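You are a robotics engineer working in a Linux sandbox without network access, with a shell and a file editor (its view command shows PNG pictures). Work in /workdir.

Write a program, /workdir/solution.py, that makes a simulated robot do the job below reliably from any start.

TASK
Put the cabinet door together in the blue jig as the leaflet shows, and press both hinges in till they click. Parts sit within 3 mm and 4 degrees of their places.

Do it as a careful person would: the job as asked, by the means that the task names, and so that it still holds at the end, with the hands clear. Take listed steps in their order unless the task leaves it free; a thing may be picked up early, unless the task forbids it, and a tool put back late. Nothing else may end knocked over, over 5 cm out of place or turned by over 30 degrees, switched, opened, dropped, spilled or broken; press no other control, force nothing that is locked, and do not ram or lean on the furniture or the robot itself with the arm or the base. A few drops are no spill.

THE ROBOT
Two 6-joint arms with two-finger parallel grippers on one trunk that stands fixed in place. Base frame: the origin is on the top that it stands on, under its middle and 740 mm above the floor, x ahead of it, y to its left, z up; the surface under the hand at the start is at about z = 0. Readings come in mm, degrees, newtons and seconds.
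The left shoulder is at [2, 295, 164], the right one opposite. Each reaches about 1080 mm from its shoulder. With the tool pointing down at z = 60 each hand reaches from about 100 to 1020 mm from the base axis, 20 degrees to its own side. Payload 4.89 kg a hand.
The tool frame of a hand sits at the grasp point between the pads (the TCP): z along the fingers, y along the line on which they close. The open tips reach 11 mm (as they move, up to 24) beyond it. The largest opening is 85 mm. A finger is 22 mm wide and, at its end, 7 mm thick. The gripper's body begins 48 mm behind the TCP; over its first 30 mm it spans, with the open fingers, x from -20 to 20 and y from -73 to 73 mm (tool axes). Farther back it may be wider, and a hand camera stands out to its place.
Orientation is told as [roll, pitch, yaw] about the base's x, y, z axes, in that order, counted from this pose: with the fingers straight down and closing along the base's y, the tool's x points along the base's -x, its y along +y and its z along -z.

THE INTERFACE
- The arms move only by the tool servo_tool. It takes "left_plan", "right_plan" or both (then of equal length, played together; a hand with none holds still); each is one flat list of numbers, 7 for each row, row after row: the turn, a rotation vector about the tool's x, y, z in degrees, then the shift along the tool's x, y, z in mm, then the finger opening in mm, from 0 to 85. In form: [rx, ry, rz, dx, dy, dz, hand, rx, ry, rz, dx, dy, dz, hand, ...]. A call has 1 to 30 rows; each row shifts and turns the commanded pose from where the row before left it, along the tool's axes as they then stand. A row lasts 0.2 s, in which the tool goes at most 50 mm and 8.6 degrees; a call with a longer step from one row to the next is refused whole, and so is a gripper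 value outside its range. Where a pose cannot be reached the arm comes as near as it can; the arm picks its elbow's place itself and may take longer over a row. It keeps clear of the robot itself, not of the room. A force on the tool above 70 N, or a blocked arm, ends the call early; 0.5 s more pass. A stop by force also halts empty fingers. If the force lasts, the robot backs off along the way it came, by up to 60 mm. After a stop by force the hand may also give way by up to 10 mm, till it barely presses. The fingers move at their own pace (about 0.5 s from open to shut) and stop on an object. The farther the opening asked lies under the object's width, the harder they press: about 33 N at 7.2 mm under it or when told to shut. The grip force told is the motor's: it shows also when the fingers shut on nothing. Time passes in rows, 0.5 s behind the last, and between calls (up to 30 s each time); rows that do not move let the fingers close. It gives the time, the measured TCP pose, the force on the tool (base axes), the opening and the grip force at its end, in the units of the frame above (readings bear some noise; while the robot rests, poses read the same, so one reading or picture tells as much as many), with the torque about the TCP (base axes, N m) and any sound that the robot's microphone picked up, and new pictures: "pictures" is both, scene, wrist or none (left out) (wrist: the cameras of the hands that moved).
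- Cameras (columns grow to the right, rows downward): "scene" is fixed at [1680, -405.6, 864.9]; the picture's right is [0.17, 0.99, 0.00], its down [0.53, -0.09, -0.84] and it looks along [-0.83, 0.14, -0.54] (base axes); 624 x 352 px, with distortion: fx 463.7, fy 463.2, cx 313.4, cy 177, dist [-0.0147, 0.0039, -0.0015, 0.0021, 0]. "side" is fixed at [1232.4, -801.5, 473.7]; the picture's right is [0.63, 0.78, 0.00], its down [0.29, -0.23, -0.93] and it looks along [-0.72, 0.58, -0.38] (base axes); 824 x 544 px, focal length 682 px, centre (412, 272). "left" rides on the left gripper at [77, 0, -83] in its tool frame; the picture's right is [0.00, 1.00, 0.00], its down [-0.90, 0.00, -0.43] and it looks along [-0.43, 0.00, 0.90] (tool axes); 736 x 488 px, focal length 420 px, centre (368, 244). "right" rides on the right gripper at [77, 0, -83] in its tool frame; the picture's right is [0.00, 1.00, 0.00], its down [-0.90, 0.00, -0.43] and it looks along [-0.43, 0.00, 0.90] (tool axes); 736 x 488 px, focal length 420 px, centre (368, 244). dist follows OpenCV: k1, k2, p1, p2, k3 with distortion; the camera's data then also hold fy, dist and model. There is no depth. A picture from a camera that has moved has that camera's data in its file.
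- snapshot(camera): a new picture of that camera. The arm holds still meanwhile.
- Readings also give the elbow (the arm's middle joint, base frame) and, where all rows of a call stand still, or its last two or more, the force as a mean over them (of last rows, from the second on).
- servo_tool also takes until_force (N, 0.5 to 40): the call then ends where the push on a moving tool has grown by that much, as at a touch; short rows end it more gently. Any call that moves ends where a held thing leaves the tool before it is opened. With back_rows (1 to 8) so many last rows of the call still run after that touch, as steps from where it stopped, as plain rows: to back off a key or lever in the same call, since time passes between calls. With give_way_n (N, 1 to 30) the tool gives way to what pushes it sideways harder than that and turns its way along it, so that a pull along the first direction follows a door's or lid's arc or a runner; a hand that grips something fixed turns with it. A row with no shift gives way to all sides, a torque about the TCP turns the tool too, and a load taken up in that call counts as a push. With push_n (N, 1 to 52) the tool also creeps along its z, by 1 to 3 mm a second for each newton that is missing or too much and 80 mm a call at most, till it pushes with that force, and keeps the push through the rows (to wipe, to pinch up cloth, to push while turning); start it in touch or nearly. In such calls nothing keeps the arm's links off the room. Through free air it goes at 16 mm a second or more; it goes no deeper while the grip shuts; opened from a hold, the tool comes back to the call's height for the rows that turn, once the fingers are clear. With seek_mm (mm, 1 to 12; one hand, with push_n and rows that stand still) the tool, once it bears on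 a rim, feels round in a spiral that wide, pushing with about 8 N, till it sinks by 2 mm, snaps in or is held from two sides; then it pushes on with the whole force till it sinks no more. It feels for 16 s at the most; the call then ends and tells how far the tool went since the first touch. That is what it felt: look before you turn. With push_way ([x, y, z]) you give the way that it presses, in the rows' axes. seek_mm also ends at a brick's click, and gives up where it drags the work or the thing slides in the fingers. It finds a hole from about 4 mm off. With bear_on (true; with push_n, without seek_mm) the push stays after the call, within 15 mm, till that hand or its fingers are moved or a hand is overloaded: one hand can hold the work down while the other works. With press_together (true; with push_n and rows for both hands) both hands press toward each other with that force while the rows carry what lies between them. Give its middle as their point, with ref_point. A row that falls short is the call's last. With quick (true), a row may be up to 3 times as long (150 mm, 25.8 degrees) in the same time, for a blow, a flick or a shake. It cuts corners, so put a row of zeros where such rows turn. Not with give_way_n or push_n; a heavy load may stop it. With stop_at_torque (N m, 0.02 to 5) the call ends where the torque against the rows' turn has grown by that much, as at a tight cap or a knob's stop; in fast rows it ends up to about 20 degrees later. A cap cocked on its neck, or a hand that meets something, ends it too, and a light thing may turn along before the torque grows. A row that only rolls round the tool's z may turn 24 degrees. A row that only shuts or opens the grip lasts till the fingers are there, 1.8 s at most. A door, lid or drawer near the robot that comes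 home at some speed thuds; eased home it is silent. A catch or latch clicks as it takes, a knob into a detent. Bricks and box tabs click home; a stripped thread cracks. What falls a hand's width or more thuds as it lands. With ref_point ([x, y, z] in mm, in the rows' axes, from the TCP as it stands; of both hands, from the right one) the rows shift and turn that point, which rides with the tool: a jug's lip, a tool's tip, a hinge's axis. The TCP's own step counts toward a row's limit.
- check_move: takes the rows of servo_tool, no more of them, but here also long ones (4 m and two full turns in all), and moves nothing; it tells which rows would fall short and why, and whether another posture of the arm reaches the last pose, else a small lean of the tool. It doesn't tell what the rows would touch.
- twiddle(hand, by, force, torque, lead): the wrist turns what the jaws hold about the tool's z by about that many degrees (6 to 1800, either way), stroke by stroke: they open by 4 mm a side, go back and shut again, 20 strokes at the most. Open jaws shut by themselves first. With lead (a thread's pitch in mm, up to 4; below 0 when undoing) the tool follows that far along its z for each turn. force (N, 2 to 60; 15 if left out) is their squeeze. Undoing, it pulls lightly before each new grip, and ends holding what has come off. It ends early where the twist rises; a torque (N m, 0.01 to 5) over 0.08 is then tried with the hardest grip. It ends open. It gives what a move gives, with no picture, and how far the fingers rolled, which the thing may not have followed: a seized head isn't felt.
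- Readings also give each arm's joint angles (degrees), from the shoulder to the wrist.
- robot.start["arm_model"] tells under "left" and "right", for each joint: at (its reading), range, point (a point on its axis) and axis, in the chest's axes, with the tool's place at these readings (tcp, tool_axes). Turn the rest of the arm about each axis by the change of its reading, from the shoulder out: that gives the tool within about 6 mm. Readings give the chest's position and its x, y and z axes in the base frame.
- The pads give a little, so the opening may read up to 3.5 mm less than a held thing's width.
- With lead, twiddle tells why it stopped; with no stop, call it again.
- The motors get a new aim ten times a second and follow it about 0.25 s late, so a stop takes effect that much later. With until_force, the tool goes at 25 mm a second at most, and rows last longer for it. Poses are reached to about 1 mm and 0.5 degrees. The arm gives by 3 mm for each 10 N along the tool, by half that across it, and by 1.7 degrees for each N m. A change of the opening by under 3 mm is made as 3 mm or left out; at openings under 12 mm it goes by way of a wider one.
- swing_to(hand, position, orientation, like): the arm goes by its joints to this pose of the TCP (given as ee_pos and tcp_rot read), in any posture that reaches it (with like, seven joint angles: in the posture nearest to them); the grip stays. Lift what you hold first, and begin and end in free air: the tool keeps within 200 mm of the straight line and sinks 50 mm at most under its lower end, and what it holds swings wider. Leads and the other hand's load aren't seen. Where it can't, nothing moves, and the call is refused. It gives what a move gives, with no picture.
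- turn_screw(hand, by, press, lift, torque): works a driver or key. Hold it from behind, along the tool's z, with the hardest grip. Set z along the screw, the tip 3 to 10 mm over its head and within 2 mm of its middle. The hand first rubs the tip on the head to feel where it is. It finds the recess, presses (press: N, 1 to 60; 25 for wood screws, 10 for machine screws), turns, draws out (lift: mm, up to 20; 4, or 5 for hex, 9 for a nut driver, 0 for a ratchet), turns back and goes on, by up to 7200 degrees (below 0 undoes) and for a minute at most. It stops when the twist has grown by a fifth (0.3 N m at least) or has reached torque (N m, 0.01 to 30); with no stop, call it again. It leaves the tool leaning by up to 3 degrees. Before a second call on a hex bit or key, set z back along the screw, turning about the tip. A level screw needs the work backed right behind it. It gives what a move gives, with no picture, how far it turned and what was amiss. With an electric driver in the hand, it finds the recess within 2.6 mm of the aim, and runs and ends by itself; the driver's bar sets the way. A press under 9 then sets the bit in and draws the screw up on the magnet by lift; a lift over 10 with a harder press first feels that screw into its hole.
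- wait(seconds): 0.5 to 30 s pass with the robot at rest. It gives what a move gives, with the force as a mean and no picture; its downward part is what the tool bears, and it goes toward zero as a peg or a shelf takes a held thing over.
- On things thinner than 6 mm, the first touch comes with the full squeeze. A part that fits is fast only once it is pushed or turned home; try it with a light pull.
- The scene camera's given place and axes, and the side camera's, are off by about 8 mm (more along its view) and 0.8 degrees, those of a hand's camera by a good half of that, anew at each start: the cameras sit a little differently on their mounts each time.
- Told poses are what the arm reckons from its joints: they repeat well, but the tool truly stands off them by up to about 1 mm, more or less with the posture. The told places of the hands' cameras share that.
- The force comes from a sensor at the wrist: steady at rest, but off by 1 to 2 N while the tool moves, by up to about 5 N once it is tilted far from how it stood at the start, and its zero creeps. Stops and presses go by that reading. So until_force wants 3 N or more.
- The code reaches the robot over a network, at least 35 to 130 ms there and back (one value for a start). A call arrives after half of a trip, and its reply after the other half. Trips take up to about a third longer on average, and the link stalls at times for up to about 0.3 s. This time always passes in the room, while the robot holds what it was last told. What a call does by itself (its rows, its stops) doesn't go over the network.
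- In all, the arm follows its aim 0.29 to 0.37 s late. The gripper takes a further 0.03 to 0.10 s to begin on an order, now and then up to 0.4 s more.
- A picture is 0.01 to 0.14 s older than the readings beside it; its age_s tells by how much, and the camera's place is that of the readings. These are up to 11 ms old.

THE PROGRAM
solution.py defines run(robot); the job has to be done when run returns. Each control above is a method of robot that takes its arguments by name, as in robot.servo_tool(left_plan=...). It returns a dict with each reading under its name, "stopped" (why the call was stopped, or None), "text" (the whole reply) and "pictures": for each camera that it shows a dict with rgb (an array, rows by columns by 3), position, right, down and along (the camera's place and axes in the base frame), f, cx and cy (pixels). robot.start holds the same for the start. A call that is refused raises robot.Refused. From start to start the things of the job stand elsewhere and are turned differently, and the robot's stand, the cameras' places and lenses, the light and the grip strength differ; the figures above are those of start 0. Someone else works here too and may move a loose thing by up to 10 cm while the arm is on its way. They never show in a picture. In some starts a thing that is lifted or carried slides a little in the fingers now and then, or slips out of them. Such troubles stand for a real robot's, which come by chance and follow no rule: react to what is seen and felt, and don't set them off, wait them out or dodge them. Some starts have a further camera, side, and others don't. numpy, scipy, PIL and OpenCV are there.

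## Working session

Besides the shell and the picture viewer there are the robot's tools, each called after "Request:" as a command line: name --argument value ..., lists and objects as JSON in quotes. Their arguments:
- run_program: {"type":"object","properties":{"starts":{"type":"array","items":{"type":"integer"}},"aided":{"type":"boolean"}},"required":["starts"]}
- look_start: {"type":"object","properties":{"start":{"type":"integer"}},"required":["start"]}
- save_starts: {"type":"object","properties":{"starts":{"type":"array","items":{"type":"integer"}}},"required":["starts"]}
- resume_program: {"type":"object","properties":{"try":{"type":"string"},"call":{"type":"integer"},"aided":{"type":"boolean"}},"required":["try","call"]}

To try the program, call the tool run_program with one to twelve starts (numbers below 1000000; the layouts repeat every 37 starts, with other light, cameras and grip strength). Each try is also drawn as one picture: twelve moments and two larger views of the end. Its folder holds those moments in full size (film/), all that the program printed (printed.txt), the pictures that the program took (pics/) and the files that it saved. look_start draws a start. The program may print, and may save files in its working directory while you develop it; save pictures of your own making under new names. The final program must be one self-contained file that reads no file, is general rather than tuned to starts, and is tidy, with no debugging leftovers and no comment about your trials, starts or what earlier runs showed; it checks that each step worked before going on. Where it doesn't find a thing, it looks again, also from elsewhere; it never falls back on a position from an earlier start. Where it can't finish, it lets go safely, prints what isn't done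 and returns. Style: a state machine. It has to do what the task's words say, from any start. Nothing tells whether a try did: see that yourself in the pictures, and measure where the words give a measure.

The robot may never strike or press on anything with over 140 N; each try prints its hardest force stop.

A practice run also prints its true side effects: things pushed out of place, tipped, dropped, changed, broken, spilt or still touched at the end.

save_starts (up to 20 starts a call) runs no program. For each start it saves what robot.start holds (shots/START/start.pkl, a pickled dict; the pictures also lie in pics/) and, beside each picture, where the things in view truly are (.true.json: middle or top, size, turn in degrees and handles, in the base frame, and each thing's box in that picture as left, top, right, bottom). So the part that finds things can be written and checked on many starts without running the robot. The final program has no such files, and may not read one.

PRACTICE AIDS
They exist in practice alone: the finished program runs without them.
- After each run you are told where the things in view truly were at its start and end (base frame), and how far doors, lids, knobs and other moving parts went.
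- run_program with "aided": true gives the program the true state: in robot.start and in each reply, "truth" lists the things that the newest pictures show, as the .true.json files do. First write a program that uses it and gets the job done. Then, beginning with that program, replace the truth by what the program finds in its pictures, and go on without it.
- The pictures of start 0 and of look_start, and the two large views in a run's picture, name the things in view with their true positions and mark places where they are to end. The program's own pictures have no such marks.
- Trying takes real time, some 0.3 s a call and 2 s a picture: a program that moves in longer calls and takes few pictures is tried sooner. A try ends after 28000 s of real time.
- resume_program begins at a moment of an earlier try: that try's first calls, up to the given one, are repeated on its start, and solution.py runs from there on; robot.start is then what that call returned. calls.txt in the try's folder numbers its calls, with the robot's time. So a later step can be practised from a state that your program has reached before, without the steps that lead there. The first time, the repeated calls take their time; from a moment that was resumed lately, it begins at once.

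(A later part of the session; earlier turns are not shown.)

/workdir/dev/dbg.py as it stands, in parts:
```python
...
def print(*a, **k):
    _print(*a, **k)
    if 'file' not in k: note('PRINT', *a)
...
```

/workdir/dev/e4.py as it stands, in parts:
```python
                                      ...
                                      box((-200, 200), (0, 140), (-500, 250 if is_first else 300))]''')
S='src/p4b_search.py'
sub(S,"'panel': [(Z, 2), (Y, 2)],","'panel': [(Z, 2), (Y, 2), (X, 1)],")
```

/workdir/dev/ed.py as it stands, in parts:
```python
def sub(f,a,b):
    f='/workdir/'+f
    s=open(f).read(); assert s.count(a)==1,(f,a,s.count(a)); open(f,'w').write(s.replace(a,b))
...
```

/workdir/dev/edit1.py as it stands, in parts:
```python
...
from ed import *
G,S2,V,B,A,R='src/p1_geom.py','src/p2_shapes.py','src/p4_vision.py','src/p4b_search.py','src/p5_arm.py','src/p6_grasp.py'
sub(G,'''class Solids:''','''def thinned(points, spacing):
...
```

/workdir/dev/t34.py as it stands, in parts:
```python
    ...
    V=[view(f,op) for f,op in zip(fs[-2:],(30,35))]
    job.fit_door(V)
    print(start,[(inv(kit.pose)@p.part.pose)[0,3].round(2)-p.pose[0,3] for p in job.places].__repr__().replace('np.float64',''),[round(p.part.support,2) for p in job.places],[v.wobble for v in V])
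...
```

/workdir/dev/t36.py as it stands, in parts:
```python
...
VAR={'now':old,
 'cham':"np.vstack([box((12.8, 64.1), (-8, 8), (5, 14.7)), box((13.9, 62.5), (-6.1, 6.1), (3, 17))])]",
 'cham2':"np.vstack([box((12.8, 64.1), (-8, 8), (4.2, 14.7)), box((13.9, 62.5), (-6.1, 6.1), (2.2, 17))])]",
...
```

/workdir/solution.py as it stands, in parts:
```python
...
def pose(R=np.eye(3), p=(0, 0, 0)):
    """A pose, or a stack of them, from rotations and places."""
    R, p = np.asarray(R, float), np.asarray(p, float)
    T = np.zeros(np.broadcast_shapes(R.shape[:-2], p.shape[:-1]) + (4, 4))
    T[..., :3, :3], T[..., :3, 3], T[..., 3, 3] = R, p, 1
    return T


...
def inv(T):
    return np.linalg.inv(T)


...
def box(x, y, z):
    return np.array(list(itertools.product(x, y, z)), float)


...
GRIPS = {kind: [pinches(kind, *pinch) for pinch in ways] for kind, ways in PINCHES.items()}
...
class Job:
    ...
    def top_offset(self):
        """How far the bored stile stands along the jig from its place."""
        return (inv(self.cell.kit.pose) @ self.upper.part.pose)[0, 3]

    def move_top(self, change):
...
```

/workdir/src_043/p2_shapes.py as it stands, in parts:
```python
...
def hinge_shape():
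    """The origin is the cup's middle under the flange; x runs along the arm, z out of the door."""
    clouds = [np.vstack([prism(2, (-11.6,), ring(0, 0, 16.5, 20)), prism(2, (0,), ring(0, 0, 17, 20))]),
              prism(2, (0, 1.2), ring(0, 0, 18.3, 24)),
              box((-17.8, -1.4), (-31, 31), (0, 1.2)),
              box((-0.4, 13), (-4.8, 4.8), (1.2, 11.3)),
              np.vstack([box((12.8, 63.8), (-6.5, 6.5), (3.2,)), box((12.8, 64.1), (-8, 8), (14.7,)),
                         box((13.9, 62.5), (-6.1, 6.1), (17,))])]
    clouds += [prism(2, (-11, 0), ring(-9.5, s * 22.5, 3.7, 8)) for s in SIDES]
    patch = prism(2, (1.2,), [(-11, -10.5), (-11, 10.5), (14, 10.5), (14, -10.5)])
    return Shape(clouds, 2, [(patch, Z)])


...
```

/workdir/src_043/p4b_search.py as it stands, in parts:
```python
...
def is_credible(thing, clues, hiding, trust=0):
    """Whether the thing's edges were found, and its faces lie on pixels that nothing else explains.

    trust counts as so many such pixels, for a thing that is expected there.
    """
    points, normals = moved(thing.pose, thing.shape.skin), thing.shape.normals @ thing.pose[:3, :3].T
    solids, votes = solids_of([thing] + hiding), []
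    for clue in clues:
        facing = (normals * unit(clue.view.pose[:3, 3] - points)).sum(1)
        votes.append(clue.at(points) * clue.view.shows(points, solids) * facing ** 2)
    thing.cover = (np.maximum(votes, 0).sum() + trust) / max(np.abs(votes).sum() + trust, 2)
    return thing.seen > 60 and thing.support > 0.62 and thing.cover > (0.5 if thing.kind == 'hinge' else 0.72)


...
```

```bash
cd /workdir/dev; python3 - <<'EOF'
from ed import *
sub('src/p2_shapes.py',"""np.vstack([box((12.8, 63.8), (-6.5, 6.5), (3.2,)), box((12.8, 64.1), (-8, 8), (14.7,)),
                         box((13.9, 62.5), (-6.1, 6.1), (17,))])]""","np.vstack([box((12.8, 64.1), (-8, 8), (5, 14.7)), box((13.9, 62.5), (-6.1, 6.1), (3, 17))])]")
sub('src/p4b_search.py',"""    return thing.seen > 60 and thing.support > 0.62 and thing.cover > (0.5 if thing.kind == 'hinge' else 0.72)
""","""    is_hinge = thing.kind == 'hinge'
    is_faint = trust and is_hinge and thing.pose[2, 2] < -0.5       # on its back, its sides mirror the board
    return thing.seen > 60 and thing.support > (0.55 if is_faint else 0.62) and thing.cover > (0.5 if is_hinge else 0.72)
""")
sub(J,'''        """How far the bored stile stands along the jig from its place."""
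        return (inv(self.cell.kit.pose) @ self.upper.part.pose)[0, 3]
''','''        """How far the bored stile with its hinges stands along the jig from its place."""
        kit = self.cell.kit.pose
        return np.mean([(inv(kit) @ place.part.pose - place.pose)[0, 3] for place in (self.upper, *self.hinges)])
''')
sub('src/p4b_search.py',"""    is_faint = trust and is_hinge and thing.pose[2, 2] < -0.5       # on its back, its sides mirror the board
    return thing.seen > 60 and thing.support > (0.55 if is_faint else 0.62) and thing.cover > (0.5 if is_hinge else 0.72)
""","""    least = 0.55 if trust and is_hinge and thing.pose[2, 2] < -0.5 else 0.62    # on its back, it mirrors the board
    return thing.seen > 60 and thing.support > least and thing.cover > (0.5 if is_hinge else 0.72)
""")
EOF
cd ..; grep -n top_offset src/*.py; sh dev/final.sh; diff dev/final_043.py solution.py; awk 'length>120' solution.py | wc -l
cd dev; OMP_NUM_THREADS=1 python3 - <<'EOF'
import final_043 as A, lib as B, numpy as np
print([(len(g.tools), round(g.merits.mean(),3)) for g in A.GRIPS['hinge']], [(len(g.tools), round(g.merits.mean(),3)) for g in B.GRIPS['hinge']])
EOF
OMP_NUM_THREADS=1 python3 t35.py; sed -i 's/^    job.fit_door(V)$/    job.fit_door(V);print("top",job.top_offset)/' t34.py; OMP_NUM_THREADS=1 python3 t34.py 043_start92 | grep top; cd ..; cp solution.py dev/final_044.py; cp -r src src_044
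```

```text
src/p7_job.py:166:    def top_offset(self):
src/p7_job.py:709:        if abs(self.top_offset) > 1.5:
src/p7_job.py:720:        tool, change = stile.pose @ grips[0].tools, shift(-self.top_offset * cell.kit.pose[:3, 0])
src/p7_job.py:727:            note('centred', self.top_offset, arm.felt[0])  #D
266,267c266
<               np.vstack([box((12.8, 63.8), (-6.5, 6.5), (3.2,)), box((12.8, 64.1), (-8, 8), (14.7,)),
<                          box((13.9, 62.5), (-6.1, 6.1), (17,))])]
---
>               np.vstack([box((12.8, 64.1), (-8, 8), (5, 14.7)), box((13.9, 62.5), (-6.1, 6.1), (3, 17))])]
972c971,973
<     return thing.seen > 60 and thing.support > 0.62 and thing.cover > (0.5 if thing.kind == 'hinge' else 0.72)
---
>     is_hinge = thing.kind == 'hinge'
>     least = 0.55 if trust and is_hinge and thing.pose[2, 2] < -0.5 else 0.62    # on its back, it mirrors the board
>     return thing.seen > 60 and thing.support > least and thing.cover > (0.5 if is_hinge else 0.72)
1707,1708c1708,1710
<         """How far the bored stile stands along the jig from its place."""
<         return (inv(self.cell.kit.pose) @ self.upper.part.pose)[0, 3]
---
>         """How far the bored stile with its hinges stands along the jig from its place."""
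>         kit = self.cell.kit.pose
>         return np.mean([(inv(kit) @ place.part.pose - place.pose)[0, 3] for place in (self.upper, *self.hinges)])
0
[(286, np.float64(0.34)), (4, np.float64(1.069))] [(286, np.float64(0.333)), (4, np.float64(1.069))]
[  84.6   -24.36   22.66  113.25 -115.95   21.9 ] [ 0.38  0.01 -0.92] 0.6790904870259772 0.8902454044552978
(437, 440) True sup 0.63 seen 628 cover 0.92 [-0.03  0.61  0.07 -0.51  0.09  0.13] [ 0.11  1.    0.21  1.87  0.3  -0.31]
(443, 446) True sup 0.73 seen 637 cover 0.89 [ 0.46  0.39 -0.19  0.76  0.17  0.02] [ 0.48  0.42 -0.2   0.69  0.17 -0.  ]
(449,) True sup 0.66 seen 317 cover 0.94 [ 0.83  0.12 -0.8  -0.54  0.3  -0.05] [ 1.89  0.31 -1.52  0.18  0.55 -0.18]
(451, 454) True sup 0.66 seen 620 cover 0.86 [-0.09 -0.14 -0.06  0.26 -0.05  0.11] [ 0.24  0.37  0.22  1.82  0.31 -0.5 ]
(487, 490) True sup 0.67 seen 632 cover 0.87 [-0.21 -0.01  0.14  0.28 -0.01  0.05] [-0.21 -0.01  0.14  0.31 -0.01  0.05]
(526, 529) True sup 0.63 seen 636 cover 0.90 [ 0.01  0.13  0.29 -0.41  0.12  0.1 ] [ 0.02  0.13  0.31 -0.38  0.14  0.11]
(569, 572) True sup 0.73 seen 602 cover 0.87 [ 0.14  0.36 -0.14  0.29  0.09 -0.12] [ 0.12  0.35 -0.12  0.34  0.1  -0.1 ]
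(582, 585) True sup 0.62 seen 647 cover 0.93 [ 1.13 -0.54 -0.89  1.93  1.25 -0.7 ] [ 0.14  0.64  0.57  1.52 -3.35  1.78]
top -2.142543592545394
top -2.2499120406295674
top -1.5788012509321068
top -2.153596739483968
top -2.2435048874401105
top -2.518770451637105
```

Request:
run_program --starts '[185,186,187,188,189,190,191,192,193,194,195,208]'

```text
start 185: the program ran to its end; ended at 1256 s after 566 calls; force stops 0; side effects: none; picture: runs/044_start185/film.png
truly, at the start (base frame, mm): plain stile middle [540.0, -182.0, 41.0], turned 135.0 degrees; tenoned rail middle [618.0, -426.0, 28.0], turned 172.0 degrees; tenoned rail middle [741.0, -455.0, 22.0], turned 85.0 degrees; door panel middle [262.0, -42.0, 74.0], turned 135.0 degrees; bored stile middle [587.0, -134.0, 41.0], turned -45.0 degrees; press-in hinge middle [394.0, 5.0, 29.0], turned -45.0 degrees; press-in hinge middle [342.0, 140.0, 22.0], turned 100.0 degrees; door leaflet middle [472.0, -601.0, 133.0], turned 131.0 degrees; door jig middle [449.0, -272.0, 119.0], turned 135.0 degrees; door kit board middle [499.0, -223.0, 17.0], turned 135.0 degrees
truly, at the end (base frame, mm): plain stile middle [471.0, -251.0, 53.0], turned 135.0 degrees; tenoned rail middle [385.0, -165.0, 134.0], turned -45.0 degrees; tenoned rail middle [556.0, -337.0, 134.0], turned 135.0 degrees; door panel middle [471.0, -252.0, 132.0], turned -45.0 degrees; bored stile middle [471.0, -251.0, 215.0], turned -45.0 degrees; press-in hinge middle [541.0, -303.0, 244.0], turned -45.0 degrees; press-in hinge middle [421.0, -182.0, 244.0], turned -45.0 degrees; door leaflet middle [472.0, -601.0, 133.0], turned 131.0 degrees; door jig middle [449.0, -272.0, 119.0], turned 135.0 degrees
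locate: the rail is not where it was

start 186: the program ran to its end; ended at 1442 s after 659 calls; force stops 0; side effects: none; picture: runs/044_start186/film.png
truly, at the start (base frame, mm): plain stile middle [575.0, -146.0, 41.0], turned 135.0 degrees; tenoned rail middle [781.0, -419.0, 22.0], turned 23.0 degrees; tenoned rail middle [670.0, -367.0, 22.0], turned 139.0 degrees; door panel middle [297.0, -7.0, 74.0], turned 135.0 degrees; bored stile middle [622.0, -99.0, 41.0], turned -45.0 degrees; press-in hinge middle [404.0, 7.0, 29.0], turned 120.0 degrees; press-in hinge middle [421.0, 148.0, 22.0], turned -53.0 degrees; door jig middle [484.0, -237.0, 119.0], turned 135.0 degrees; door kit board middle [534.0, -187.0, 17.0], turned 135.0 degrees; door leaflet middle [514.0, -565.0, 133.0], turned 129.0 degrees
truly, at the end (base frame, mm): plain stile middle [505.0, -216.0, 53.0], turned -45.0 degrees; tenoned rail middle [419.0, -130.0, 134.0], turned -45.0 degrees; tenoned rail middle [592.0, -302.0, 134.0], turned 135.0 degrees; door panel middle [505.0, -215.0, 132.0], turned -45.0 degrees; bored stile middle [506.0, -216.0, 215.0], turned -45.0 degrees; press-in hinge middle [575.0, -267.0, 244.0], turned -45.0 degrees; press-in hinge middle [456.0, -147.0, 244.0], turned -45.0 degrees; door leaflet middle [514.0, -565.0, 133.0], turned 129.0 degrees; door jig middle [484.0, -237.0, 119.0], turned 135.0 degrees; carton leaflet middle [296.0, -687.0, 133.0], turned -45.0 degrees
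carry: the hinge slipped in the right hand
carry: the hinge slipped in the right hand

start 187: the program ran to its end; ended at 1118 s after 498 calls; force stops 0; side effects: none; picture: runs/044_start187/film.png
truly, at the start (base frame, mm): plain stile middle [504.0, -146.0, 41.0], turned 135.0 degrees; tenoned rail middle [731.0, -305.0, 36.0], turned -5.0 degrees; tenoned rail middle [821.0, -325.0, 22.0], turned 29.0 degrees; door panel middle [226.0, -7.0, 74.0], turned 135.0 degrees; bored stile middle [551.0, -99.0, 41.0], turned -45.0 degrees; press-in hinge middle [358.0, 40.0, 29.0], turned -45.0 degrees; press-in hinge middle [235.0, 197.0, 17.0], turned -128.0 degrees; door jig middle [414.0, -237.0, 119.0], turned 135.0 degrees; door kit board middle [463.0, -187.0, 17.0], turned 135.0 degrees; door leaflet middle [515.0, -642.0, 133.0], turned 131.0 degrees
truly, at the end (base frame, mm): plain stile middle [435.0, -215.0, 53.0], turned 135.0 degrees; tenoned rail middle [349.0, -129.0, 134.0], turned -45.0 degrees; tenoned rail middle [521.0, -302.0, 134.0], turned 135.0 degrees; door panel middle [436.0, -216.0, 132.0], turned -45.0 degrees; bored stile middle [435.0, -215.0, 215.0], turned -45.0 degrees; press-in hinge middle [384.0, -146.0, 244.0], turned -45.0 degrees; press-in hinge middle [504.0, -266.0, 244.0], turned -45.0 degrees; door leaflet middle [515.0, -642.0, 133.0], turned 131.0 degrees; door jig middle [414.0, -237.0, 119.0], turned 135.0 degrees; carton leaflet middle [226.0, -687.0, 133.0], turned -45.0 degrees

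start 188: the program ran to its end; ended at 1657 s after 779 calls; force stops 0; side effects: none; picture: runs/044_start188/film.png
truly, at the start (base frame, mm): plain stile middle [505.0, -145.0, 41.0], turned 136.0 degrees; tenoned rail middle [716.0, -427.0, 22.0], turned 80.0 degrees; tenoned rail middle [626.0, -311.0, 24.0], turned 53.0 degrees; door panel middle [226.0, -7.0, 74.0], turned 135.0 degrees; bored stile middle [551.0, -99.0, 41.0], turned -45.0 degrees; press-in hinge middle [358.0, 40.0, 29.0], turned -45.0 degrees; press-in hinge middle [220.0, 122.0, 24.0], turned 157.0 degrees; door jig middle [414.0, -237.0, 119.0], turned 135.0 degrees; door kit board middle [463.0, -187.0, 17.0], turned 135.0 degrees; door leaflet middle [473.0, -614.0, 133.0], turned 133.0 degrees
truly, at the end (base frame, mm): plain stile middle [436.0, -216.0, 53.0], turned -45.0 degrees; tenoned rail middle [349.0, -129.0, 134.0], turned -45.0 degrees; tenoned rail middle [521.0, -302.0, 134.0], turned 135.0 degrees; door panel middle [437.0, -217.0, 132.0], turned -45.0 degrees; bored stile middle [436.0, -215.0, 215.0], turned -45.0 degrees; press-in hinge middle [385.0, -146.0, 244.0], turned -45.0 degrees; press-in hinge middle [505.0, -266.0, 244.0], turned -45.0 degrees; door leaflet middle [473.0, -614.0, 133.0], turned 133.0 degrees; door jig middle [414.0, -237.0, 119.0], turned 135.0 degrees; carton leaflet middle [226.0, -687.0, 133.0], turned -45.0 degrees
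carry: the hinge slipped in the right hand

start 189: the program ran to its end; ended at 1058 s after 479 calls; force stops 0; side effects: none; picture: runs/044_start189/film.png
truly, at the start (base frame, mm): plain stile middle [575.0, -146.0, 41.0], turned 135.0 degrees; tenoned rail middle [713.0, -444.0, 28.0], turned -96.0 degrees; tenoned rail middle [698.0, -350.0, 22.0], turned -22.0 degrees; door panel middle [297.0, -7.0, 74.0], turned 135.0 degrees; bored stile middle [622.0, -99.0, 41.0], turned -45.0 degrees; press-in hinge middle [429.0, 40.0, 29.0], turned -45.0 degrees; press-in hinge middle [221.0, -65.0, 24.0], turned 41.0 degrees; door leaflet middle [527.0, -591.0, 133.0], turned 140.0 degrees; door jig middle [484.0, -237.0, 119.0], turned 135.0 degrees; door kit board middle [534.0, -187.0, 17.0], turned 135.0 degrees; carton leaflet middle [296.0, -687.0, 133.0], turned -45.0 degrees
truly, at the end (base frame, mm): plain stile middle [505.0, -215.0, 53.0], turned -45.0 degrees; tenoned rail middle [592.0, -302.0, 134.0], turned 135.0 degrees; tenoned rail middle [420.0, -129.0, 134.0], turned -45.0 degrees; door panel middle [505.0, -215.0, 132.0], turned -45.0 degrees; bored stile middle [506.0, -216.0, 215.0], turned -45.0 degrees; press-in hinge middle [456.0, -146.0, 244.0], turned -45.0 degrees; press-in hinge middle [576.0, -267.0, 244.0], turned -45.0 degrees; door leaflet middle [527.0, -591.0, 133.0], turned 140.0 degrees; door jig middle [484.0, -237.0, 119.0], turned 135.0 degrees; carton leaflet middle [296.0, -687.0, 133.0], turned -45.0 degrees

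start 190: the program ran to its end; ended at 1194 s after 547 calls; force stops 0; side effects: none; picture: runs/044_start190/film.png
truly, at the start (base frame, mm): plain stile middle [653.0, -235.0, 41.0], turned 136.0 degrees; tenoned rail middle [784.0, -404.0, 22.0], turned -144.0 degrees; tenoned rail middle [794.0, -209.0, 19.0], turned 36.0 degrees; door panel middle [297.0, -7.0, 74.0], turned 135.0 degrees; bored stile middle [622.0, -99.0, 41.0], turned -45.0 degrees; press-in hinge middle [429.0, 40.0, 29.0], turned -45.0 degrees; press-in hinge middle [356.0, 159.0, 27.0], turned 38.0 degrees; door jig middle [484.0, -237.0, 119.0], turned 135.0 degrees; door leaflet middle [550.0, -610.0, 133.0], turned 134.0 degrees; door kit board middle [534.0, -187.0, 17.0], turned 135.0 degrees
truly, at the end (base frame, mm): plain stile middle [505.0, -215.0, 53.0], turned 135.0 degrees; tenoned rail middle [592.0, -302.0, 134.0], turned 135.0 degrees; tenoned rail middle [420.0, -130.0, 134.0], turned -45.0 degrees; door panel middle [506.0, -216.0, 132.0], turned -45.0 degrees; bored stile middle [505.0, -216.0, 215.0], turned -45.0 degrees; press-in hinge middle [455.0, -146.0, 244.0], turned -45.0 degrees; press-in hinge middle [575.0, -267.0, 244.0], turned -45.0 degrees; door leaflet middle [550.0, -610.0, 133.0], turned 134.0 degrees; door jig middle [484.0, -237.0, 119.0], turned 135.0 degrees; carton leaflet middle [296.0, -687.0, 133.0], turned -45.0 degrees

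start 191: the program ran to its end; ended at 1984 s after 818 calls; force stops 0; side effects: none; picture: runs/044_start191/film.png
truly, at the start (base frame, mm): plain stile middle [575.0, -217.0, 41.0], turned 135.0 degrees; tenoned rail middle [870.0, -497.0, 22.0], turned 104.0 degrees; tenoned rail middle [701.0, -429.0, 22.0], turned -121.0 degrees; door panel middle [297.0, -78.0, 74.0], turned 135.0 degrees; bored stile middle [622.0, -170.0, 41.0], turned -45.0 degrees; press-in hinge middle [429.0, -30.0, 29.0], turned -45.0 degrees; press-in hinge middle [411.0, 87.0, 22.0], turned -44.0 degrees; door leaflet middle [500.0, -611.0, 133.0], turned 133.0 degrees; door jig middle [484.0, -307.0, 119.0], turned 135.0 degrees; door kit board middle [534.0, -258.0, 17.0], turned 135.0 degrees; carton leaflet middle [296.0, -757.0, 133.0], turned -45.0 degrees
truly, at the end (base frame, mm): plain stile middle [506.0, -286.0, 53.0], turned 135.0 degrees; tenoned rail middle [420.0, -200.0, 134.0], turned -45.0 degrees; tenoned rail middle [592.0, -372.0, 134.0], turned 135.0 degrees; door panel middle [506.0, -286.0, 132.0], turned -45.0 degrees; bored stile middle [505.0, -285.0, 215.0], turned -45.0 degrees; press-in hinge middle [575.0, -336.0, 244.0], turned -45.0 degrees; press-in hinge middle [455.0, -216.0, 244.0], turned -45.0 degrees; door leaflet middle [500.0, -611.0, 133.0], turned 133.0 degrees; door jig middle [485.0, -307.0, 119.0], turned 135.0 degrees
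carry: the rail slipped in the right hand
carry: the rail slipped in the right hand
carry: the rail slipped in the right hand
carry: the bored stile slipped in the right hand
carry: the hinge slipped in the right hand

start 192: the program ran to its end; ended at 1101 s after 486 calls; force stops 0; side effects: none; picture: runs/044_start192/film.png
truly, at the start (base frame, mm): plain stile middle [610.0, -181.0, 41.0], turned 135.0 degrees; tenoned rail middle [764.0, -451.0, 22.0], turned -80.0 degrees; tenoned rail middle [936.0, -410.0, 22.0], turned -29.0 degrees; door panel middle [332.0, -42.0, 74.0], turned 135.0 degrees; bored stile middle [657.0, -134.0, 41.0], turned -45.0 degrees; press-in hinge middle [524.0, 18.0, 27.0], turned -57.0 degrees; press-in hinge middle [307.0, 95.0, 21.0], turned -75.0 degrees; door jig middle [520.0, -272.0, 119.0], turned 135.0 degrees; door leaflet middle [522.0, -581.0, 133.0], turned 139.0 degrees; door kit board middle [569.0, -223.0, 17.0], turned 135.0 degrees
truly, at the end (base frame, mm): plain stile middle [541.0, -251.0, 53.0], turned -45.0 degrees; tenoned rail middle [627.0, -337.0, 134.0], turned 135.0 degrees; tenoned rail middle [455.0, -165.0, 134.0], turned -45.0 degrees; door panel middle [541.0, -251.0, 132.0], turned -45.0 degrees; bored stile middle [542.0, -252.0, 215.0], turned -45.0 degrees; press-in hinge middle [611.0, -303.0, 244.0], turned -45.0 degrees; press-in hinge middle [491.0, -182.0, 244.0], turned -45.0 degrees; door leaflet middle [522.0, -581.0, 133.0], turned 139.0 degrees; door jig middle [520.0, -272.0, 119.0], turned 135.0 degrees; carton leaflet middle [332.0, -722.0, 133.0], turned -45.0 degrees

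start 193: the program ran to its end; ended at 1222 s after 540 calls; force stops 0; side effects: none; picture: runs/044_start193/film.png
truly, at the start (base frame, mm): plain stile middle [427.0, 199.0, 10.0], turned 135.0 degrees; tenoned rail middle [776.0, -206.0, 22.0], turned 36.0 degrees; tenoned rail middle [864.0, -405.0, 18.0], turned 49.0 degrees; door panel middle [262.0, 28.0, 74.0], turned 135.0 degrees; bored stile middle [587.0, -64.0, 41.0], turned -45.0 degrees; press-in hinge middle [394.0, 75.0, 29.0], turned -45.0 degrees; press-in hinge middle [229.0, 193.0, 17.0], turned -106.0 degrees; door jig middle [449.0, -202.0, 119.0], turned 135.0 degrees; door kit board middle [499.0, -152.0, 17.0], turned 135.0 degrees; door leaflet middle [548.0, -569.0, 133.0], turned 135.0 degrees
truly, at the end (base frame, mm): plain stile middle [470.0, -181.0, 53.0], turned 135.0 degrees; tenoned rail middle [384.0, -95.0, 134.0], turned -45.0 degrees; tenoned rail middle [556.0, -267.0, 134.0], turned 135.0 degrees; door panel middle [471.0, -181.0, 132.0], turned -45.0 degrees; bored stile middle [471.0, -181.0, 215.0], turned -45.0 degrees; press-in hinge middle [420.0, -112.0, 244.0], turned -45.0 degrees; press-in hinge middle [540.0, -232.0, 244.0], turned -45.0 degrees; door leaflet middle [548.0, -569.0, 133.0], turned 135.0 degrees; carton leaflet middle [261.0, -651.0, 133.0], turned -45.0 degrees; door jig middle [449.0, -202.0, 119.0], turned 135.0 degrees

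start 194: the program ran to its end; ended at 1218 s after 553 calls; force stops 0; side effects: none; picture: runs/044_start194/film.png
truly, at the start (base frame, mm): plain stile middle [575.0, -146.0, 41.0], turned 135.0 degrees; tenoned rail middle [902.0, -414.0, 20.0], turned 169.0 degrees; tenoned rail middle [723.0, -388.0, 22.0], turned -103.0 degrees; door panel middle [297.0, -7.0, 74.0], turned 135.0 degrees; bored stile middle [622.0, -99.0, 41.0], turned -45.0 degrees; press-in hinge middle [429.0, 40.0, 29.0], turned -45.0 degrees; press-in hinge middle [395.0, 167.0, 27.0], turned 31.0 degrees; door leaflet middle [505.0, -557.0, 133.0], turned 138.0 degrees; door jig middle [484.0, -237.0, 119.0], turned 135.0 degrees; door kit board middle [534.0, -187.0, 17.0], turned 135.0 degrees
truly, at the end (base frame, mm): plain stile middle [506.0, -216.0, 53.0], turned 135.0 degrees; tenoned rail middle [419.0, -130.0, 134.0], turned -45.0 degrees; tenoned rail middle [591.0, -302.0, 134.0], turned 135.0 degrees; door panel middle [506.0, -216.0, 132.0], turned -45.0 degrees; bored stile middle [506.0, -216.0, 215.0], turned -45.0 degrees; press-in hinge middle [455.0, -146.0, 244.0], turned -45.0 degrees; press-in hinge middle [575.0, -267.0, 244.0], turned -45.0 degrees; door leaflet middle [505.0, -557.0, 133.0], turned 138.0 degrees; door jig middle [484.0, -237.0, 119.0], turned 135.0 degrees; carton leaflet middle [296.0, -687.0, 133.0], turned -45.0 degrees

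start 195: the program ran to its end; ended at 1525 s after 626 calls; force stops 0; side effects: none; picture: runs/044_start195/film.png
truly, at the start (base frame, mm): plain stile middle [641.0, -325.0, 41.0], turned -42.0 degrees; tenoned rail middle [730.0, -250.0, 22.0], turned -136.0 degrees; tenoned rail middle [841.0, -380.0, 22.0], turned -180.0 degrees; door panel middle [226.0, -7.0, 74.0], turned 135.0 degrees; bored stile middle [551.0, -99.0, 41.0], turned -45.0 degrees; press-in hinge middle [358.0, 40.0, 29.0], turned -45.0 degrees; press-in hinge middle [322.0, 203.0, 12.0], turned -131.0 degrees; door leaflet middle [501.0, -648.0, 133.0], turned 137.0 degrees; door jig middle [414.0, -237.0, 119.0], turned 135.0 degrees; door kit board middle [463.0, -187.0, 17.0], turned 135.0 degrees
truly, at the end (base frame, mm): plain stile middle [435.0, -215.0, 53.0], turned -45.0 degrees; tenoned rail middle [349.0, -129.0, 134.0], turned -45.0 degrees; tenoned rail middle [521.0, -302.0, 134.0], turned 135.0 degrees; door panel middle [436.0, -217.0, 132.0], turned -45.0 degrees; bored stile middle [435.0, -215.0, 215.0], turned -45.0 degrees; press-in hinge middle [385.0, -146.0, 244.0], turned -45.0 degrees; press-in hinge middle [504.0, -267.0, 244.0], turned -45.0 degrees; door leaflet middle [501.0, -648.0, 133.0], turned 137.0 degrees; door jig middle [414.0, -237.0, 119.0], turned 135.0 degrees; carton leaflet middle [225.0, -687.0, 133.0], turned -45.0 degrees
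take: the rail slipped in the right hand
carry: the rail slipped in the right hand
carry: the panel slipped in the right hand

start 208: the program ran to its end; ended at 1143 s after 528 calls; force stops 0; side effects: none; picture: runs/044_start208/film.png
truly, at the start (base frame, mm): plain stile middle [575.0, -146.0, 41.0], turned 135.0 degrees; tenoned rail middle [746.0, -278.0, 38.0], turned -34.0 degrees; tenoned rail middle [685.0, -351.0, 24.0], turned -69.0 degrees; door panel middle [297.0, -7.0, 74.0], turned 135.0 degrees; bored stile middle [622.0, -99.0, 41.0], turned -45.0 degrees; press-in hinge middle [429.0, 40.0, 29.0], turned -45.0 degrees; press-in hinge middle [331.0, 157.0, 27.0], turned 44.0 degrees; door leaflet middle [534.0, -572.0, 133.0], turned 133.0 degrees; door jig middle [484.0, -237.0, 119.0], turned 135.0 degrees; door kit board middle [534.0, -187.0, 17.0], turned 135.0 degrees
truly, at the end (base frame, mm): plain stile middle [506.0, -216.0, 53.0], turned -45.0 degrees; tenoned rail middle [420.0, -130.0, 134.0], turned -45.0 degrees; tenoned rail middle [591.0, -301.0, 134.0], turned 135.0 degrees; door panel middle [506.0, -216.0, 132.0], turned 135.0 degrees; bored stile middle [507.0, -216.0, 215.0], turned -45.0 degrees; press-in hinge middle [456.0, -147.0, 244.0], turned -45.0 degrees; press-in hinge middle [576.0, -267.0, 244.0], turned -45.0 degrees; door leaflet middle [534.0, -572.0, 133.0], turned 133.0 degrees; door jig middle [484.0, -237.0, 119.0], turned 135.0 degrees; carton leaflet middle [296.0, -687.0, 133.0], turned -45.0 degrees
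```

```bash
cd /workdir; python3 - <<'EOF'
import numpy as np,cv2,os
E={185:[(449,-272),(471,-251),(385,-165),(556,-337),(471,-252),(471,-251),(421,-182),(541,-303)],
186:[(484,-237),(505,-216),(419,-130),(592,-302),(505,-215),(506,-216),(456,-147),(575,-267)],
187:[(414,-237),(435,-215),(349,-129),(521,-302),(436,-216),(435,-215),(384,-146),(504,-266)],
188:[(414,-237),(436,-216),(349,-129),(521,-302),(437,-217),(436,-215),(385,-146),(505,-266)],
189:[(484,-237),(505,-215),(420,-129),(592,-302),(505,-215),(506,-216),(456,-146),(576,-267)],
190:[(484,-237),(505,-215),(420,-130),(592,-302),(506,-216),(505,-216),(455,-146),(575,-267)],
191:[(485,-307),(506,-286),(420,-200),(592,-372),(506,-286),(505,-285),(455,-216),(575,-336)],
192:[(520,-272),(541,-251),(455,-165),(627,-337),(541,-251),(542,-252),(491,-182),(611,-303)],
193:[(449,-202),(470,-181),(384,-95),(556,-267),(471,-181),(471,-181),(420,-112),(540,-232)],
194:[(484,-237),(506,-216),(419,-130),(591,-302),(506,-216),(506,-216),(455,-146),(575,-267)],
195:[(414,-237),(435,-215),(349,-129),(521,-302),(436,-217),(435,-215),(385,-146),(504,-267)],
208:[(484,-237),(506,-216),(420,-130),(591,-301),(506,-216),(507,-216),(456,-147),(576,-267)]}
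N=np.array([(21.2,21.2),(21.2-85.9,21.2+85.9),(21.2+85.9,21.2-85.9),(21.2,21.2),(21.2,21.2),(-29,90.7),(91.2,-29.5)])
ims=[]
for s,v in E.items():
    v=np.array(v,float);print(s,np.linalg.norm(v[1:]-v[0]-N,axis=1).round(1))
    P=f'runs/044_start{s}/pics/';f=max((f for f in os.listdir(P) if f.endswith('left.png')),key=lambda f:int(f.split('_')[0]))
    im=cv2.resize(cv2.imread(P+f),(442,293),interpolation=cv2.INTER_AREA);cv2.putText(im,str(s),(5,25),0,.9,(0,255,255),2);ims.append(im)
cv2.imwrite('/tmp/a.png',np.vstack([np.hstack(ims[i:i+4]) for i in range(0,12,4)]))
EOF
cat runs/044_*/printed.txt | sort | uniq -c; cmp solution.py dev/final_044.py && cmp solution.py runs/044_start208/solution.py && echo "solution.py is the tried file"; grep -n -E "open\(|pickle|truth|#D|note\(|imwrite" solution.py; sed -n 1,25p solution.py
```

```text
185 [0.8 0.7 0.3 1.4 0.8 1.2 1.7]
186 [0.3 0.3 0.9 0.8 0.8 1.2 0.5]
187 [0.8 0.9 0.3 0.8 0.8 1.  1.3]
188 [0.8 0.9 0.3 2.2 1.1 0.3 0.5]
189 [0.8 1.1 0.9 0.8 0.8 1.  0.9]
190 [0.8 0.7 0.9 0.8 0.3 0.3 0.5]
191 [0.3 0.3 0.3 0.3 1.4 1.  1.3]
192 [0.3 0.3 0.3 0.3 1.4 0.7 1.5]
193 [0.3 0.3 0.3 0.8 0.8 0.7 0.5]
194 [0.8 0.3 0.3 0.8 0.8 0.3 0.5]
195 [0.8 0.9 0.3 1.4 0.8 0.3 1.3]
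208 [0.8 0.7 0.7 0.8 1.8 1.2 0.9]
      1 carry: the bored stile slipped in the right hand
      4 carry: the hinge slipped in the right hand
      1 carry: the panel slipped in the right hand
      4 carry: the rail slipped in the right hand
      1 locate: the rail is not where it was
      1 take: the rail slipped in the right hand
solution.py is the tried file
"""Assembles the cabinet door in the blue jig and presses both hinges in.

Lengths are in mm, angles in degrees, forces in N; a pose is a 4x4 matrix.
The kit's frame lies under the middle of the green board: x along the jig,
y toward the jig's back, z up.  One hand works while the other one watches.
"""
import collections
import contextlib
import copy
import itertools

import cv2
import numpy as np
from scipy.spatial import ConvexHull, cKDTree
from scipy.spatial.distance import cdist
from scipy.spatial.transform import Rotation

RNG = np.random.default_rng(1)
X, Y, Z = np.eye(3)


# ---------------------------------------------------------------- geometry

def unit(v):
    v = np.asarray(v, float)
```

View /tmp/a.png

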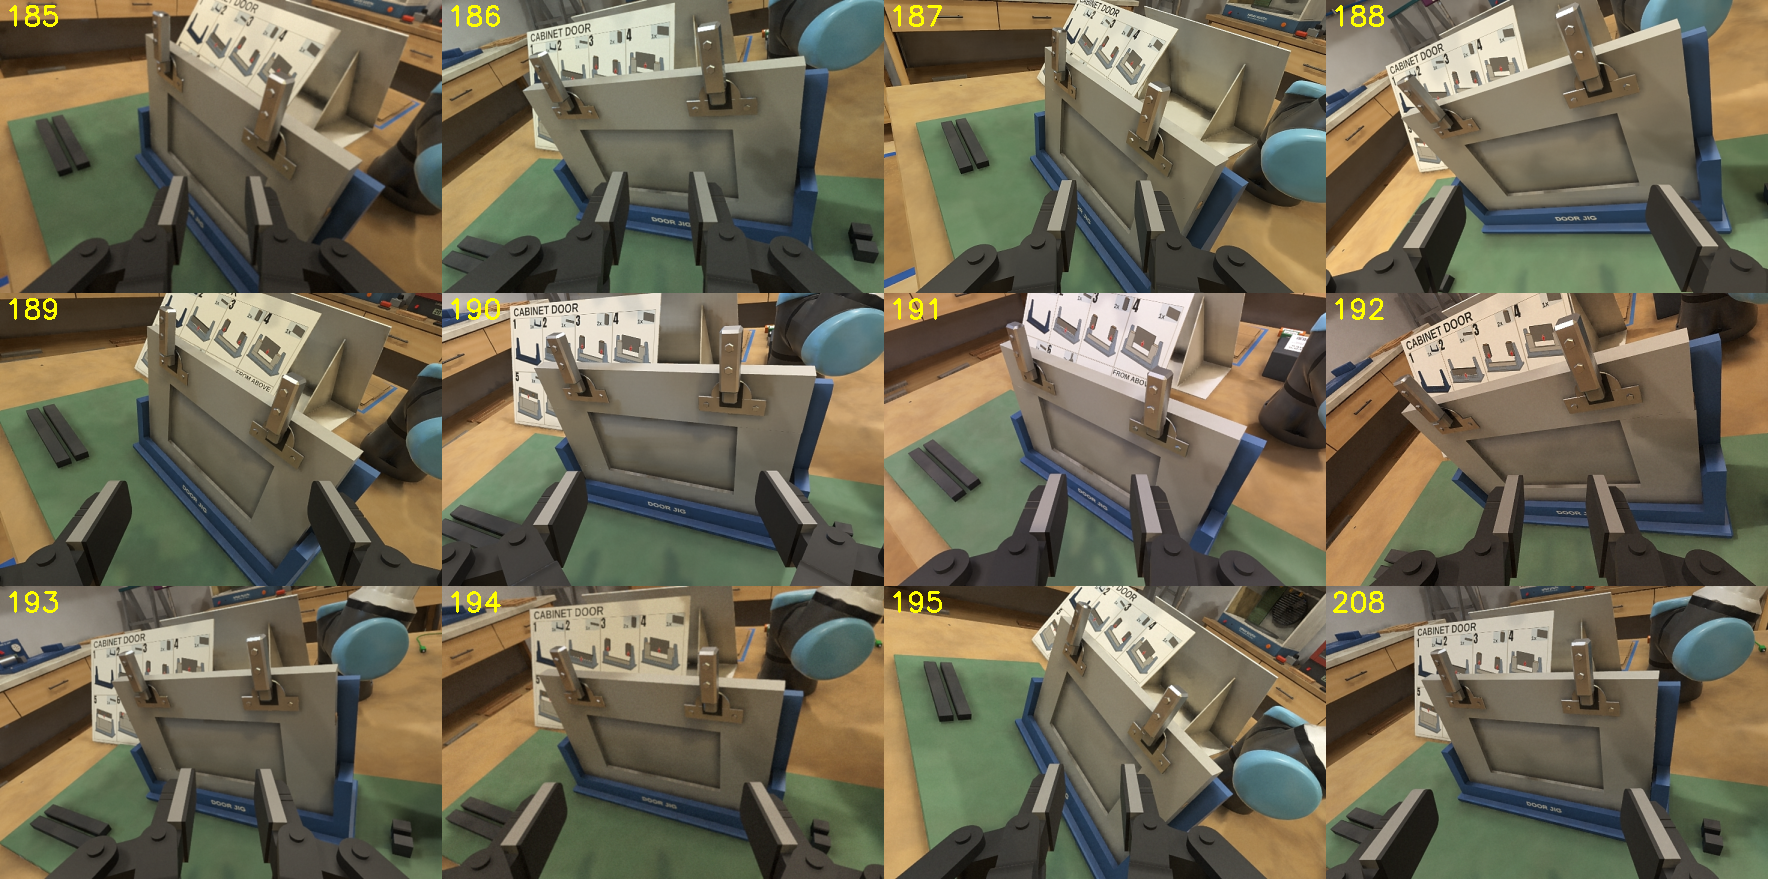

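```bash
cd /workdir && cmp solution.py dev/final_044.py && echo identical && python3 -c "import ast;ast.parse(open('solution.py').read());print('parses')" && wc -l solution.py && grep -nE "open\(|pickle|truth|imwrite|np\.load|np\.save" solution.py | head
```

```text
identical
parses
2284 solution.py
```

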